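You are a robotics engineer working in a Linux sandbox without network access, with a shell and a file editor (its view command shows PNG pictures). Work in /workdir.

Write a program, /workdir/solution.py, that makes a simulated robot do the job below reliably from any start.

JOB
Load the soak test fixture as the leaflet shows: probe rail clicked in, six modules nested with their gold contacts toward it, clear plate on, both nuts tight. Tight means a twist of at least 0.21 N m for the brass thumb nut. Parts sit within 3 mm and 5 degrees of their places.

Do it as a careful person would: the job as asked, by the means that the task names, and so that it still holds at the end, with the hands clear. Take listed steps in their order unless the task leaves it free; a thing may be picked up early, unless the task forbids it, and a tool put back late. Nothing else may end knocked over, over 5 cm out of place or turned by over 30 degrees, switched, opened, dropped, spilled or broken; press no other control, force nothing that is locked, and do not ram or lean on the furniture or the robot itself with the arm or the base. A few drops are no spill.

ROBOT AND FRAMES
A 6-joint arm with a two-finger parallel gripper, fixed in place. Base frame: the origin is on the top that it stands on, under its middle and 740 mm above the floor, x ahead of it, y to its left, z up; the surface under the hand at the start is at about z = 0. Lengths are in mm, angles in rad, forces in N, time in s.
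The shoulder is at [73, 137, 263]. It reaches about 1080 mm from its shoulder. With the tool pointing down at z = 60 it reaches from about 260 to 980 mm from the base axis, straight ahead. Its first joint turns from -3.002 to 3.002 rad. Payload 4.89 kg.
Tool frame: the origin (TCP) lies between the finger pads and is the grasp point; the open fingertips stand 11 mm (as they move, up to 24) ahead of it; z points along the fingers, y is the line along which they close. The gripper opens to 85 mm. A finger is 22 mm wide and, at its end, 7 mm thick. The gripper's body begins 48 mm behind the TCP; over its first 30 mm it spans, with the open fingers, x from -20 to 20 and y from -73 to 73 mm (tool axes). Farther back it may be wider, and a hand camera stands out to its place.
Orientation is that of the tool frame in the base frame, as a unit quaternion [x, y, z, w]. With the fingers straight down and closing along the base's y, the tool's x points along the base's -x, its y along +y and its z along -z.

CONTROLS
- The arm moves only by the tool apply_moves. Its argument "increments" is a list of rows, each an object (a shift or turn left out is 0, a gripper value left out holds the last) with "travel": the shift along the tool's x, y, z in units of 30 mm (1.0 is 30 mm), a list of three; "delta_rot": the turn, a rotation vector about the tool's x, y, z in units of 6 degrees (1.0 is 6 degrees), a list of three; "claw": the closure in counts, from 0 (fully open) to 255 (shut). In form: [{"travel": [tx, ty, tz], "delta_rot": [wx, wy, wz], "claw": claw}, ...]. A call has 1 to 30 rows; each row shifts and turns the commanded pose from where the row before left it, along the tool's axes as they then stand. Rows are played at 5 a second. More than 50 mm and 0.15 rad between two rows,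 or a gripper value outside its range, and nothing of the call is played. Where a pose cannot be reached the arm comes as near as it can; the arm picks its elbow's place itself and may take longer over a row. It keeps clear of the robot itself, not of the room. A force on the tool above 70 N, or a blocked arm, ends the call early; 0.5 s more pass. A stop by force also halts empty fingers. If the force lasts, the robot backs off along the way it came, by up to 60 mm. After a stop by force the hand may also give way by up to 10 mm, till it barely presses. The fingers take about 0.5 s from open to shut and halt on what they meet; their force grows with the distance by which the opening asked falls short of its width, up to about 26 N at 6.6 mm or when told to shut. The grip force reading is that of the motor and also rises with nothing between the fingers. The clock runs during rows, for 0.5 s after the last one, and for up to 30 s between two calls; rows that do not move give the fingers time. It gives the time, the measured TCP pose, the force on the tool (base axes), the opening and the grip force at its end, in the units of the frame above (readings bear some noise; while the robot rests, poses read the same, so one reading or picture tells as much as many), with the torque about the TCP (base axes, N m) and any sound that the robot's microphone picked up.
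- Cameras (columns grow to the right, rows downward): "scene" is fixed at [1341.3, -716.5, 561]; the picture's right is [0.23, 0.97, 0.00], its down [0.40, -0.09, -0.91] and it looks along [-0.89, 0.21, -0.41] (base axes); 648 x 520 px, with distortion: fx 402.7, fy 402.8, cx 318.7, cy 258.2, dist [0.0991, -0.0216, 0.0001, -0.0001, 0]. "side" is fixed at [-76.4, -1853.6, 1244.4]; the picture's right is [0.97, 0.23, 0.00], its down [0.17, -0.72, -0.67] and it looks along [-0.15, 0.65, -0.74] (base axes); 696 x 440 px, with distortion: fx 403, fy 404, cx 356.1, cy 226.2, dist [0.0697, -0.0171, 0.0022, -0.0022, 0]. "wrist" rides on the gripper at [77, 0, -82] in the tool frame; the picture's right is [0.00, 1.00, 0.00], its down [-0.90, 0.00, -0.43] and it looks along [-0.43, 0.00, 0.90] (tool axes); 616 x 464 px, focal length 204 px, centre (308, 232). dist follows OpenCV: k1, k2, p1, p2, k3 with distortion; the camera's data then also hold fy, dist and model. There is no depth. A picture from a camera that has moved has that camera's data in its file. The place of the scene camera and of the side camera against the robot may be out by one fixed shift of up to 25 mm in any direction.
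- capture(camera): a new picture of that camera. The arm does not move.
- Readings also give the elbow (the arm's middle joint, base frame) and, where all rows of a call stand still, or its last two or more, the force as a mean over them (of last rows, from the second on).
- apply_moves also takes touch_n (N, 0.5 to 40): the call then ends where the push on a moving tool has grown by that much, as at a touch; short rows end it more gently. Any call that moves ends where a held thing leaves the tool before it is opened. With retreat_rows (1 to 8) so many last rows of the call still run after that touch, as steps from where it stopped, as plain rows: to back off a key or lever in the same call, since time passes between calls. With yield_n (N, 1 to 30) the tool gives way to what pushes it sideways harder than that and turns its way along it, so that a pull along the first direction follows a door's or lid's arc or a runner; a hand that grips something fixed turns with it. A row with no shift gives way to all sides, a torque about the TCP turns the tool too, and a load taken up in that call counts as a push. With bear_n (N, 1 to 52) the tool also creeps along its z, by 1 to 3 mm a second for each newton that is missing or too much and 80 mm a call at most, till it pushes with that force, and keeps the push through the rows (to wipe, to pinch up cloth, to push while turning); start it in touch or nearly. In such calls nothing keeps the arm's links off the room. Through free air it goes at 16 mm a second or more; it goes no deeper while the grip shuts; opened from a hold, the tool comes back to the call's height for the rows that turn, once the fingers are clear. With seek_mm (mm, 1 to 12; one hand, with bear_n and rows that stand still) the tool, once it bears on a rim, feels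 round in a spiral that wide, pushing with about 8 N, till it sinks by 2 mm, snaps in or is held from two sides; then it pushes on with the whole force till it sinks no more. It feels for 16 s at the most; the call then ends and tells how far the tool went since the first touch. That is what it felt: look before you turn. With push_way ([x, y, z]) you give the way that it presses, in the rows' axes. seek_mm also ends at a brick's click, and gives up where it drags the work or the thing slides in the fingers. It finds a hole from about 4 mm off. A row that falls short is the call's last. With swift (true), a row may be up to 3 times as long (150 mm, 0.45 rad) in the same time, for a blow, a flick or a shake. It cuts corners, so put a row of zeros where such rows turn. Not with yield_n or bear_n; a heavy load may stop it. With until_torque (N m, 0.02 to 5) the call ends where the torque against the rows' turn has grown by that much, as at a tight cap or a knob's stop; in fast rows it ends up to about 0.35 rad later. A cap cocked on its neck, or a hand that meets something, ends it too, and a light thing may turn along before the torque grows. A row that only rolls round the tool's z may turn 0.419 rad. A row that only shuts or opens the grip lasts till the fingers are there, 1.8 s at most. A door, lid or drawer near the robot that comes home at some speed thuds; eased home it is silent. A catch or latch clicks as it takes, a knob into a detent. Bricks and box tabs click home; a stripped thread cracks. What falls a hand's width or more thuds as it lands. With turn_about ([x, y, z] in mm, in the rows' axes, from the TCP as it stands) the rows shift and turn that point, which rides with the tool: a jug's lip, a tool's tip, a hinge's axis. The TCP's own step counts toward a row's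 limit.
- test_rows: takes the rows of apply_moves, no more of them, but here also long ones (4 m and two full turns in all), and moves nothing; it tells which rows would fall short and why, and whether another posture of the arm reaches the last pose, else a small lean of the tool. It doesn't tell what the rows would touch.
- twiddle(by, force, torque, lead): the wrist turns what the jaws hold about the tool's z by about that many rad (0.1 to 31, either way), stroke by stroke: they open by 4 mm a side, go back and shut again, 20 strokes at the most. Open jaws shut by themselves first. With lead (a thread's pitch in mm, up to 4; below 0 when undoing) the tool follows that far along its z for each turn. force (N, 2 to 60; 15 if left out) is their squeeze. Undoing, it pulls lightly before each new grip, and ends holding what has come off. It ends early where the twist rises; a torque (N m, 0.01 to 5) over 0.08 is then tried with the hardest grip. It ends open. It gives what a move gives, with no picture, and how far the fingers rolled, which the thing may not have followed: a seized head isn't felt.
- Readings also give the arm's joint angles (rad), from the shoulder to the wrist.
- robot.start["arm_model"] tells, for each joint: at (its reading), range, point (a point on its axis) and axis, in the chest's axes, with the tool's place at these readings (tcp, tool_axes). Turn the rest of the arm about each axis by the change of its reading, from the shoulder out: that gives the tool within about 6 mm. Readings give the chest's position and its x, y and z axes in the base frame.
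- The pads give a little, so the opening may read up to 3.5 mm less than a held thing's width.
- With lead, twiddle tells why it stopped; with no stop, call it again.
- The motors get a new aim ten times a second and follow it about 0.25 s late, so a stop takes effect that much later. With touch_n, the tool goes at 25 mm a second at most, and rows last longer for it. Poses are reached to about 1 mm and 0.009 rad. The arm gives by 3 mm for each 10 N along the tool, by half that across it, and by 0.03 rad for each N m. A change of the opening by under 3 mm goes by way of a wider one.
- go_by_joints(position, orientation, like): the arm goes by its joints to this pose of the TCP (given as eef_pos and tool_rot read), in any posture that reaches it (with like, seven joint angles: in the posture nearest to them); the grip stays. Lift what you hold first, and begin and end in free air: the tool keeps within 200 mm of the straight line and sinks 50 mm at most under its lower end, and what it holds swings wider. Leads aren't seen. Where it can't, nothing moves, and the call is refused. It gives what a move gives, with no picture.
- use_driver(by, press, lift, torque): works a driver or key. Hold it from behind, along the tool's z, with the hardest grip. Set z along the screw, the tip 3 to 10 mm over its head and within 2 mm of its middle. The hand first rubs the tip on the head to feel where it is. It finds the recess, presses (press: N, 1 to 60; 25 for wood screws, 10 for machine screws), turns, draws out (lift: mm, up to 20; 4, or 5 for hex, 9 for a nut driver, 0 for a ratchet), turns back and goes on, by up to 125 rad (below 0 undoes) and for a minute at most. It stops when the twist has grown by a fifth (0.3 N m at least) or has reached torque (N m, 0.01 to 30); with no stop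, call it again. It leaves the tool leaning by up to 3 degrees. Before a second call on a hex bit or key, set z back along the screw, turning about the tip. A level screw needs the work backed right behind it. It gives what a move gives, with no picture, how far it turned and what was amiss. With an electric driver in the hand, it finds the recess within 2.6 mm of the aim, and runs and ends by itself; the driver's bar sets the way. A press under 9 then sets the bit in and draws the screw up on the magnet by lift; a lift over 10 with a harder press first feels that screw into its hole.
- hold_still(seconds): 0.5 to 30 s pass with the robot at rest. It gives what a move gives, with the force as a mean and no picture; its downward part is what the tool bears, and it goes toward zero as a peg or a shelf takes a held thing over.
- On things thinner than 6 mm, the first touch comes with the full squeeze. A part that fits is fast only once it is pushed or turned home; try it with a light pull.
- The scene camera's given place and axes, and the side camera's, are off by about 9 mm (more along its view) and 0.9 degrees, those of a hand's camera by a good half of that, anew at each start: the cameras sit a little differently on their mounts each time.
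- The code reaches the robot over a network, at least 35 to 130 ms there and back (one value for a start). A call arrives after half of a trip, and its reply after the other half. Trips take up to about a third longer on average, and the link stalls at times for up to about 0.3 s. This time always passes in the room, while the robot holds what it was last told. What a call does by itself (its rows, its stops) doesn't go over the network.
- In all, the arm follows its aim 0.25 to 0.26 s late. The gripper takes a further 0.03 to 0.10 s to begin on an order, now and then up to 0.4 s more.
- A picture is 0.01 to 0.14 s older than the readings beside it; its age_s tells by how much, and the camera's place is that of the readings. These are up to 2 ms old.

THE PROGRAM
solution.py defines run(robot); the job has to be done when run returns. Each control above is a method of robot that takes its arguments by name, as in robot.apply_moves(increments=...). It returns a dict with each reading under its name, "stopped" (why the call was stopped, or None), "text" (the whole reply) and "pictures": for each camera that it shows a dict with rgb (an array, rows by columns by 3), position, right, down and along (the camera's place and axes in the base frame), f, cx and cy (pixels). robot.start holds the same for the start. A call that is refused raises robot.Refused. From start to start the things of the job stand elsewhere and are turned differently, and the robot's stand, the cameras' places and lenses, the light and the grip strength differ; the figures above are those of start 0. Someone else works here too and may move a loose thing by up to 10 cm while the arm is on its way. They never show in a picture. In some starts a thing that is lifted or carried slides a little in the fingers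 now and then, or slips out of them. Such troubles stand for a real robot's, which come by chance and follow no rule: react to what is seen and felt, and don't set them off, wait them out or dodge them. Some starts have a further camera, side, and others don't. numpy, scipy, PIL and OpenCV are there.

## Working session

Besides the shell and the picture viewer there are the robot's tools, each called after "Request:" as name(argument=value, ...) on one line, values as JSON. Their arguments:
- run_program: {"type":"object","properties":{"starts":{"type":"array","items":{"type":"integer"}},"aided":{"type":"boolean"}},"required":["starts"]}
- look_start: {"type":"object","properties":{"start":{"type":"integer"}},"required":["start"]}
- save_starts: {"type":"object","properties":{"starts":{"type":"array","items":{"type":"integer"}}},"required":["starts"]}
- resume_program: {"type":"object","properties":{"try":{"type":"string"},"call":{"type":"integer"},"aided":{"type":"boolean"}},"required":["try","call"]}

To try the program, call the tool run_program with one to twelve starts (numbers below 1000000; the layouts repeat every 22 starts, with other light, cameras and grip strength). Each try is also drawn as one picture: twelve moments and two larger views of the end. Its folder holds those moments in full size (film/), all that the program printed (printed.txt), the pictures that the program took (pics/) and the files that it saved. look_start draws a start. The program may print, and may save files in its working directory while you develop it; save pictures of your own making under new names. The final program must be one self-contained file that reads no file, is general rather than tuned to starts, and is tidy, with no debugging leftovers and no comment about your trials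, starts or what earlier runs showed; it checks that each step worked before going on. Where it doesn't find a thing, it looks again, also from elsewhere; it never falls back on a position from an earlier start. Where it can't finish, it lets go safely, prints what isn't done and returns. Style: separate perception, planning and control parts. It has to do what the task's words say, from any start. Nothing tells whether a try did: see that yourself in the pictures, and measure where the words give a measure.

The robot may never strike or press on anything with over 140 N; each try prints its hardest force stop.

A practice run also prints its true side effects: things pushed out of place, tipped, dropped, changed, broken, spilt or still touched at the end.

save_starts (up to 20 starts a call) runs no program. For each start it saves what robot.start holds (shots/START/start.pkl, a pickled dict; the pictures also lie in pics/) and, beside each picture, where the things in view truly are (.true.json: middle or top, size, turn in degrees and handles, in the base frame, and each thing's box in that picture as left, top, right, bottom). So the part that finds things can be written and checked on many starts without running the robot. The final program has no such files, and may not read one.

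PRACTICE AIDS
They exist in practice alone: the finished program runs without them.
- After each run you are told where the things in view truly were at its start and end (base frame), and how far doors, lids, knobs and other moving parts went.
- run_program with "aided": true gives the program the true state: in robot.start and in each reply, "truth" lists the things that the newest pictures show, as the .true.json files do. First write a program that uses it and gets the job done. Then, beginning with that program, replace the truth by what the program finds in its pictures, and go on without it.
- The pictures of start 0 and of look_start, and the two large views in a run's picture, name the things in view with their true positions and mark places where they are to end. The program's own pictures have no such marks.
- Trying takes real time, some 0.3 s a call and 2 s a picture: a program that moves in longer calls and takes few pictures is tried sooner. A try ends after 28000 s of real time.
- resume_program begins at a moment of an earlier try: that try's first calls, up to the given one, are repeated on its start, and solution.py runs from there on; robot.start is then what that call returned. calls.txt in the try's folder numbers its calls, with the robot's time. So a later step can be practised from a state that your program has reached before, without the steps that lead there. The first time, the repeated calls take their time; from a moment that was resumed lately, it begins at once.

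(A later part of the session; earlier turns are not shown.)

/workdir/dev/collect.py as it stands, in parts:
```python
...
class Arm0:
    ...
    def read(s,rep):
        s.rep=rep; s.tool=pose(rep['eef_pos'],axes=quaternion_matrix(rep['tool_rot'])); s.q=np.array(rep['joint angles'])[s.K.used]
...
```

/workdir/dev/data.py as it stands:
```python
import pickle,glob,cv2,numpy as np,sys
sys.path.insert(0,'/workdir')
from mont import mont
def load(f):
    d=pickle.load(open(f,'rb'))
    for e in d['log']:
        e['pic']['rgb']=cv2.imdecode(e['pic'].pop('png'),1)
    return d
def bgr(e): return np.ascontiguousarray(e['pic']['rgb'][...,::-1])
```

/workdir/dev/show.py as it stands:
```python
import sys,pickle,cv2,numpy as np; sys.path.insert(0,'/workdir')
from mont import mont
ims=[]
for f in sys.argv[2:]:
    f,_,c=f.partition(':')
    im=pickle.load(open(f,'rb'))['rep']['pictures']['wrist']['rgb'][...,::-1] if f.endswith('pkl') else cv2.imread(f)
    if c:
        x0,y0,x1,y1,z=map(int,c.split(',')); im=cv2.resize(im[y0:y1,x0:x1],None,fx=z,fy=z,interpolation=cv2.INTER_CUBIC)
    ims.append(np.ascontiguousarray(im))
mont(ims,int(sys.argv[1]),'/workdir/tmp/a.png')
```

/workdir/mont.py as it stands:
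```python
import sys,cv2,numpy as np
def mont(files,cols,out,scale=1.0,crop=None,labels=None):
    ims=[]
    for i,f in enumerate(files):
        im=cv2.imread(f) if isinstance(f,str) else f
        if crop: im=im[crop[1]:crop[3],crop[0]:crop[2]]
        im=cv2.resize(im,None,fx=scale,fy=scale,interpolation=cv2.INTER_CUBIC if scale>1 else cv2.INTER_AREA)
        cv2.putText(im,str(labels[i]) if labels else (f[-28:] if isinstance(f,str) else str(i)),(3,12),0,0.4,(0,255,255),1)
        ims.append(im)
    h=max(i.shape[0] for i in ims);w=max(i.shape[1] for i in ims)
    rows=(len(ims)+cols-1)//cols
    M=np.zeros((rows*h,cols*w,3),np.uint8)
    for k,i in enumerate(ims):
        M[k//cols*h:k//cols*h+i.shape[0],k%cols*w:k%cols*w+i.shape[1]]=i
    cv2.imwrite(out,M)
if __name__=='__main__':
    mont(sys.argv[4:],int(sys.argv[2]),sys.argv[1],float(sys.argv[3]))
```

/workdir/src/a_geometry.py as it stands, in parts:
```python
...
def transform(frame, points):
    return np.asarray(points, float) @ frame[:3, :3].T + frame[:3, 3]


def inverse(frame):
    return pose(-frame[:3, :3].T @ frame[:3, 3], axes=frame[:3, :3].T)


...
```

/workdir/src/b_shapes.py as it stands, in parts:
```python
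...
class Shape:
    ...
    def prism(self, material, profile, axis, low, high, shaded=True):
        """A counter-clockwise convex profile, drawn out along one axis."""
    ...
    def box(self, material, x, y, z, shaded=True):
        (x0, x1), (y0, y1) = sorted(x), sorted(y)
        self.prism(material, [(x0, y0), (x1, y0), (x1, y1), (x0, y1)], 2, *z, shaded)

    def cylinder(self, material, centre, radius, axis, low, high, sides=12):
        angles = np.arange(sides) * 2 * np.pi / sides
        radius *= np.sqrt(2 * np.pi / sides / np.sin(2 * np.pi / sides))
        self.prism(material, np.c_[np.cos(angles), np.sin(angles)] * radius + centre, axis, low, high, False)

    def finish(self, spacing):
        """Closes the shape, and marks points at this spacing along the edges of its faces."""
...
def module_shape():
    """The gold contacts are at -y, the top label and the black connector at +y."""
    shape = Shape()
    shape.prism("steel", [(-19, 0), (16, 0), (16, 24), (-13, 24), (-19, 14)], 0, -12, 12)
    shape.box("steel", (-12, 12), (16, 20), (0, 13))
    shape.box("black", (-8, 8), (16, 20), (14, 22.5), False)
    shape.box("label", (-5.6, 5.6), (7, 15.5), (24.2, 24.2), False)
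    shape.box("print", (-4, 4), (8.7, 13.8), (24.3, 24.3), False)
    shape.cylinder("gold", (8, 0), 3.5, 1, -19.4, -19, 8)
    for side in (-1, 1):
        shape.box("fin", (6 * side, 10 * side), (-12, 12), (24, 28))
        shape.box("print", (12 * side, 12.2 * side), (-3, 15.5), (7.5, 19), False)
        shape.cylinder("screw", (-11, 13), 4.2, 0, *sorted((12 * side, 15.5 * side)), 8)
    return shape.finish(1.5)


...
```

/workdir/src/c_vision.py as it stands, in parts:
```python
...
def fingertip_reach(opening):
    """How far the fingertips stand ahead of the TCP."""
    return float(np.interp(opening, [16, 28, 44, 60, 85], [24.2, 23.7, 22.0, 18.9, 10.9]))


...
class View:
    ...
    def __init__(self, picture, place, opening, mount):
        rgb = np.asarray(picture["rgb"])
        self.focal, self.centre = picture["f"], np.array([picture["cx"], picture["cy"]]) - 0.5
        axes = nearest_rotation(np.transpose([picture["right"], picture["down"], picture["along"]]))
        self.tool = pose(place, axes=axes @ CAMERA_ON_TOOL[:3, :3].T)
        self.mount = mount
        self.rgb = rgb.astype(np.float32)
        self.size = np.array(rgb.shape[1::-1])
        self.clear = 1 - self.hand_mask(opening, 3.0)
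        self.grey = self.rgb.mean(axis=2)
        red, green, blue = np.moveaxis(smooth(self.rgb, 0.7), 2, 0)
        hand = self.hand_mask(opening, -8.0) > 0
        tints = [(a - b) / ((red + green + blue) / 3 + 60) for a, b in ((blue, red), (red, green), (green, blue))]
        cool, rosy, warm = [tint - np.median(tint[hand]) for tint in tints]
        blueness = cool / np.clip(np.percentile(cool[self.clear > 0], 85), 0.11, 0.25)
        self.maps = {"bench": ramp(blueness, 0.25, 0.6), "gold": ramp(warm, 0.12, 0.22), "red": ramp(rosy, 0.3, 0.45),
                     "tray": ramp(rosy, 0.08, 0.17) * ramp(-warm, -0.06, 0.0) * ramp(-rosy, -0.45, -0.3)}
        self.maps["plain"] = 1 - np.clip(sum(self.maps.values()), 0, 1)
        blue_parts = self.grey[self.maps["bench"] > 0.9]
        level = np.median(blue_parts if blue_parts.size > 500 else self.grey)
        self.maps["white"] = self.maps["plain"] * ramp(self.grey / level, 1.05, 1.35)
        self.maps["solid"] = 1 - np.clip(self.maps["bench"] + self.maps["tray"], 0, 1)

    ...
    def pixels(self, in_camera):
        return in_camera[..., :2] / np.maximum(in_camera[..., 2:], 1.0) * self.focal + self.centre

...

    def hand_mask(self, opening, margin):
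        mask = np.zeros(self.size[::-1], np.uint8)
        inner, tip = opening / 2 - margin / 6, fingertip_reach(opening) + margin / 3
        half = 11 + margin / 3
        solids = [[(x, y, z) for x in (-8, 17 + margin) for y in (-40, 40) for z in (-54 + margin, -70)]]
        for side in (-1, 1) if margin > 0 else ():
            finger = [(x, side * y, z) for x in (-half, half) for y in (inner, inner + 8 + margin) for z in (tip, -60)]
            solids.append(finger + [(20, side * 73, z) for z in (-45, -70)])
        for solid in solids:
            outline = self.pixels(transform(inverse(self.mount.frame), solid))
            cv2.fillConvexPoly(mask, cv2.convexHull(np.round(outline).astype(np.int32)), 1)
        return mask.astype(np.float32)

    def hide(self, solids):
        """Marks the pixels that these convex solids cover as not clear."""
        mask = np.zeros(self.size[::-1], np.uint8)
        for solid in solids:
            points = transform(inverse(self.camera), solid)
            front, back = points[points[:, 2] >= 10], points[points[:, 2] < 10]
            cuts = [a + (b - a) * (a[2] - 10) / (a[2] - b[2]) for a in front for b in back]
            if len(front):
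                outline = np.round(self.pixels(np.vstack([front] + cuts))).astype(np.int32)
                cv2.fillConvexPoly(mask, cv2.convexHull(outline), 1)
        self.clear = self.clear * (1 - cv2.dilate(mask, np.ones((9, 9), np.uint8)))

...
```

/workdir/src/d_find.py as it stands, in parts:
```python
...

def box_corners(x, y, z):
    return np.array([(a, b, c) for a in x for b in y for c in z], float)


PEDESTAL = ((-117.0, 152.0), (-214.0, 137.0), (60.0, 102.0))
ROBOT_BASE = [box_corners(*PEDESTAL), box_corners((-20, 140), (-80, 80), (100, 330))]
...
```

```bash
cd /workdir; python - <<'EOF'
s=open('src/c_vision.py').read()
s=s.replace('''        hand = self.hand_mask(opening, -8.0) > 0
''','''        hand = np.s_[-15:, self.size[0] // 4:-self.size[0] // 4]
''')
s=s.replace("self.clear = 1 - self.hand_mask(opening, 3.0)","self.clear = 1 - self.hand_mask(opening)")
i=s.index("    def hand_mask"); j=s.index("    def hide(")
s=s[:i]+'''    def hand_mask(self, opening):
        mask = np.zeros(self.size[::-1], np.uint8)
        inner, tip = opening / 2 - 0.5, fingertip_reach(opening) + 1
        solids = [box_corners((-8, 20), (-40, 40), (-51, -70))]
        for side in (-1, 1):
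            finger = box_corners((-12, 12), (side * inner, side * (inner + 11)), (tip, -60))
            solids.append(np.r_[finger, box_corners([20], [side * 73], (-45, -70))])
        for solid in solids:
            outline = self.pixels(transform(inverse(self.mount.frame), solid))
            cv2.fillConvexPoly(mask, cv2.convexHull(np.round(outline).astype(np.int32)), 1)
        return mask.astype(np.float32)

'''+s[j:]
open('src/c_vision.py','w').write(s)
s=open('src/d_find.py').read()
b='''def box_corners(x, y, z):
    return np.array([(a, b, c) for a in x for b in y for c in z], float)


'''
s=s.replace(b,''); open('src/d_find.py','w').write(s)
s=open('src/a_geometry.py').read(); s=s.rstrip()+'\n\n\n'+b.rstrip()+'\n\n'; open('src/a_geometry.py','w').write(s)
s=open('src/b_shapes.py').read()
i=s.index('    shape.prism("steel"'); j=s.index('    return shape.finish(1.5)')
s=s[:i]+'''    shape.prism("steel", [(-19.6, 0), (15.4, 0), (15.4, 24), (-13.6, 24), (-19.6, 14)], 0, -12, 12)
    shape.box("steel", (-12, 12), (15.4, 19.6), (0, 13))
    shape.box("black", (-8, 8), (15.4, 19.6), (14, 22.5), False)
    shape.box("label", (-5.6, 5.6), (6.4, 14.9), (24.2, 24.2), False)
    shape.box("print", (-4, 4), (8.1, 13.2), (24.3, 24.3), False)
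    shape.cylinder("gold", (8, 0), 3.5, 1, -20, -19.6, 8)
    for side in (-1, 1):
        shape.box("fin", (6 * side, 10 * side), (-12.6, 11.4), (24, 28))
        shape.box("print", (12 * side, 12.2 * side), (-3.6, 14.9), (7.5, 19), False)
        shape.cylinder("screw", (-11.6, 13), 4.2, 0, *sorted((12 * side, 15.5 * side)), 8)
'''+s[j:]
open('src/b_shapes.py','w').write(s)
EOF
OMP_NUM_THREADS=1 python -m cProfile -s tottime dev/t6.py 2>&1 | head -75 | cut -c1-150
```

```text
module [ 41.    12.65   0.     0.     0.1   -4.11 -13.26 179.27   0.41   1.  ] [407.0, -566.0, 14.0]
plate [24.    0.    0.55  0.    0.55  0.51 -0.35  0.05  2.1   2.  ] [130.0, -267.0, 19.0]
plate [26.    0.    0.51  0.    0.51  0.18  0.04  0.2   2.42  2.  ] [154.0, -495.0, 19.0]
module [30.    2.    0.8   0.41  0.46  0.44  0.42  2.77  3.16  2.  ] [388.0, -403.0, 14.0]
rail 14 
 [[ 0.    0.79  0.    0.79 -0.63 -0.45 -0.49  4.14  2.  ]
 [ 0.    0.91  0.    0.91 -0.59 -0.34 -0.46  4.14  2.  ]
 [ 0.    0.97  0.    0.97 -0.07  0.12 -0.27  4.52  2.  ]
 [ 0.    0.97  0.    0.97  0.22  0.39  0.36  5.1   2.  ]
 [ 3.    0.97  0.    0.97  0.23  0.67  0.41  5.23  2.  ]]
module 84 
 [[  0.     0.     0.     0.1   -4.11 -13.26  -1.2    0.41   1.  ]
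 [  0.     0.78   0.41   0.6   -0.61  -0.43  -0.51   2.94   2.  ]
 [  2.     0.84   0.44   0.7    0.11  -0.02   0.07   3.36   2.  ]
 [  2.83   0.87   0.47   0.74   0.56   0.5    0.56   4.3    2.  ]
 [ 12.65   0.9    0.5    0.8    0.97   0.68 179.27   4.76   2.  ]]
nut 28 
 [[ 0.    0.63  0.    0.63 -1.04 -0.9  -0.    0.1   2.  ]
 [ 0.    0.72  0.    0.72 -0.73 -0.63 -0.    0.17  2.  ]
 [ 0.    0.85  0.    0.85 -0.12 -0.05  0.    0.19  2.  ]
 [ 0.    0.92  0.    0.92  0.34  0.53  0.    0.32  2.  ]
 [ 2.    0.93  0.    0.93  0.69  0.72  0.    0.39  2.  ]]
plate 14 
 [[ 0.    0.51  0.    0.51 -0.88 -0.58 -0.42  1.11  2.  ]
 [ 0.    0.55  0.    0.55 -0.44 -0.34 -0.31  1.75  2.  ]
 [ 0.    0.63  0.    0.63  0.05  0.11  0.14  2.    2.  ]
 [ 0.    0.71  0.    0.71  0.51  0.45  0.38  2.29  2.  ]
 [ 0.    0.73  0.    0.73  0.69  1.05  0.61  2.42  2.  ]]
         9001225 function calls (8983198 primitive calls) in 418.377 seconds

   Ordered by: internal time

   ncalls  tottime  percall  cumtime  percall filename:lineno(function)
    22908  183.809    0.008  183.809    0.008 {matchTemplate}
     5152   83.006    0.016   83.006    0.016 {filter2D}
     5771   51.484    0.009   78.257    0.014 c_vision.py:110(render)
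   622224   11.805    0.000   11.805    0.000 {method 'reduce' of 'numpy.ufunc' objects}
   169305    8.797    0.000   12.296    0.000 numeric.py:1219(roll)
      335    6.573    0.020   22.587    0.067 c_vision.py:32(__init__)
     8116    4.812    0.001    6.340    0.001 c_vision.py:18(ramp)
      335    4.807    0.014    4.807    0.014 {imdecode}
    11909    4.673    0.000    4.673    0.000 {remap}
     1953    4.432    0.002   39.709    0.020 c_vision.py:149(find_edges)
   747137    3.205    0.000    3.205    0.000 {method 'astype' of 'numpy.ndarray' objects}
     8083    2.446    0.000    2.446    0.000 {GaussianBlur}
    41099    2.385    0.000    2.385    0.000 {Rodrigues}
    33872    2.108    0.000    2.108    0.000 c_vision.py:59(pixels)
     7636    2.103    0.000  188.009    0.025 c_vision.py:206(correlate)
   169979    1.890    0.000    2.717    0.000 numeric.py:1420(normalize_axis_tuple)
   355291    1.882    0.000    1.882    0.000 {built-in method numpy.arange}
    22792    1.834    0.000    1.966    0.000 _methods.py:98(_clip)
     1679    1.822    0.001    1.822    0.001 {method 'partition' of 'numpy.ndarray' objects}
   199804    1.709    0.000    4.691    0.000 fromnumeric.py:69(_wrapreduction)
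    36826    1.680    0.000    1.738    0.000 a_geometry.py:52(transform)
     3841    1.567    0.000  251.452    0.065 c_vision.py:216(likeness)
     9765    1.384    0.000    2.353    0.000 c_vision.py:164(beside)
   199760    1.333    0.000    6.149    0.000 fromnumeric.py:2338(sum)
    33065    1.206    0.000    3.979    0.000 a_geometry.py:34(pose)
    24810    0.978    0.000    5.350    0.000 _methods.py:117(_mean)
     7812    0.909    0.000    4.353    0.001 c_vision.py:185(<genexpr>)
   336344    0.770    0.000    0.770    0.000 {method 'tolist' of 'numpy.ndarray' objects}
      224    0.736    0.003   36.850    0.165 c_vision.py:246(adjust)
     2576    0.711    0.000   83.948    0.033 d_find.py:25(mean_under)
     7636    0.672    0.000    0.672    0.000 {getRectSubPix}
    22498    0.669    0.000    3.470    0.000 a_geometry.py:56(inverse)
    42547    0.616    0.000    0.814    0.000 _twodim_base_impl.py:176(eye)
     2484    0.605    0.000    4.958    0.002 {built-in method builtins.sum}
    68134    0.598    0.000    0.598    0.000 {built-in method numpy.zeros}
      670    0.590    0.001    1.353    0.002 c_vision.py:83(hide)
   567626    0.589    0.000    0.590    0.000 {built-in method builtins.isinstance}
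    11478    0.560    0.000    0.778    0.000 _index_tricks_impl.py:344(__getitem__)
   189877    0.540    0.000    2.793    0.000 {method 'min' of 'numpy.ndarray' objects}
     2020    0.501    0.000    0.501    0.000 {method 'flatten' of 'numpy.ndarray' objects}
   169710    0.468    0.000    0.470    0.000 {built-in method fromkeys}
   178699    0.410    0.000    1.906    0.000 {method 'max' of 'numpy.ndarray' objects}
```

```bash
cd /workdir; cat > tmp/b.py <<'EOF'
import cv2,numpy as np,time
from scipy import fft
print(cv2.__version__,cv2.getNumThreads())
a=np.random.rand(110,104).astype('f4');b=np.random.rand(70,64).astype('f4')
A=np.random.rand(135,135).astype('f4');K=np.random.rand(89,89).astype('f4')
def T(f,n=50):
    t=time.time()
    for i in range(n): f()
    return round((time.time()-t)/n*1e3,2)
def ff():
    s=[fft.next_fast_len(n,True) for n in a.shape]
    return fft.irfft2(fft.rfft2(a,s)*np.conj(fft.rfft2(b,s)),s)
for k in (2,1):
    cv2.setNumThreads(k)
    print(T(lambda:cv2.matchTemplate(a,b,cv2.TM_CCORR)),T(ff),T(lambda:cv2.filter2D(A,-1,K,borderType=0)))
EOF
python tmp/b.py; nproc
```

```text
4.12.0 2
7.7 0.65 25.06
7.68 1.06 20.41
2
```

```bash
cd /workdir; python - <<'EOF'
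import sys; sys.path.insert(0,'dev')
from lib import *
import pickle
st=pickle.load(open('shots/0/start.pkl','rb')); K=Kinematics(st)
print(K.limits.T); print(K.points); print(K.axes); print(K.tool, K.home)
EOF
ls runs/017_start4/*held* runs/020_start4/*held*;  python dev/show.py 4 $(for f in runs/017_start4/snap_002_held.pkl runs/017_start4/snap_003_held.pkl runs/011_start1/snap_002_held.pkl runs/011_start1/snap_003_held.pkl runs/011_start1/snap_017_held.pkl runs/011_start1/snap_018_held.pkl runs/020_start4/snap_002_held.pkl runs/020_start4/snap_007_held.pkl ; do echo $f:193,60,423,380,2; done)
```

```text
[[-2.97 -1.66  0.03 -1.15 -2.97 -3.05]
 [ 2.97  1.95  2.86  4.76  2.97  3.05]]
[[ 60.     0.01 263.1 ]
 [ 73.27 137.41 263.1 ]
 [-22.5   15.   679.8 ]
 [337.8  -19.83 529.5 ]
 [350.08 106.57 529.5 ]
 [449.58  96.89 429.5 ]]
[[ 0.   0.   1. ]
 [ 0.1  1.   0. ]
 [ 0.1  1.   0. ]
 [-0.1 -1.   0. ]
 [-1.   0.1 -0. ]
 [ 0.  -0.  -1. ]]
[[ -1.    -0.     0.   449.58]
 [ -0.     1.    -0.    96.89]
 [  0.    -0.    -1.   287.4 ]
 [  0.     0.     0.     1.  ]] [-0.1  -0.2   2.16  1.96  1.57 -0.1 ]
runs/017_start4/snap_002_held.pkl
runs/017_start4/snap_003_held.pkl
runs/017_start4/snap_020_held.pkl
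runs/017_start4/snap_021_held.pkl
runs/017_start4/snap_022_held.pkl
runs/020_start4/snap_001_held.pkl
runs/020_start4/snap_002_held.pkl
runs/020_start4/snap_006_held.pkl
runs/020_start4/snap_007_held.pkl
runs/020_start4/snap_016_held.pkl
runs/020_start4/snap_017_held.pkl
```

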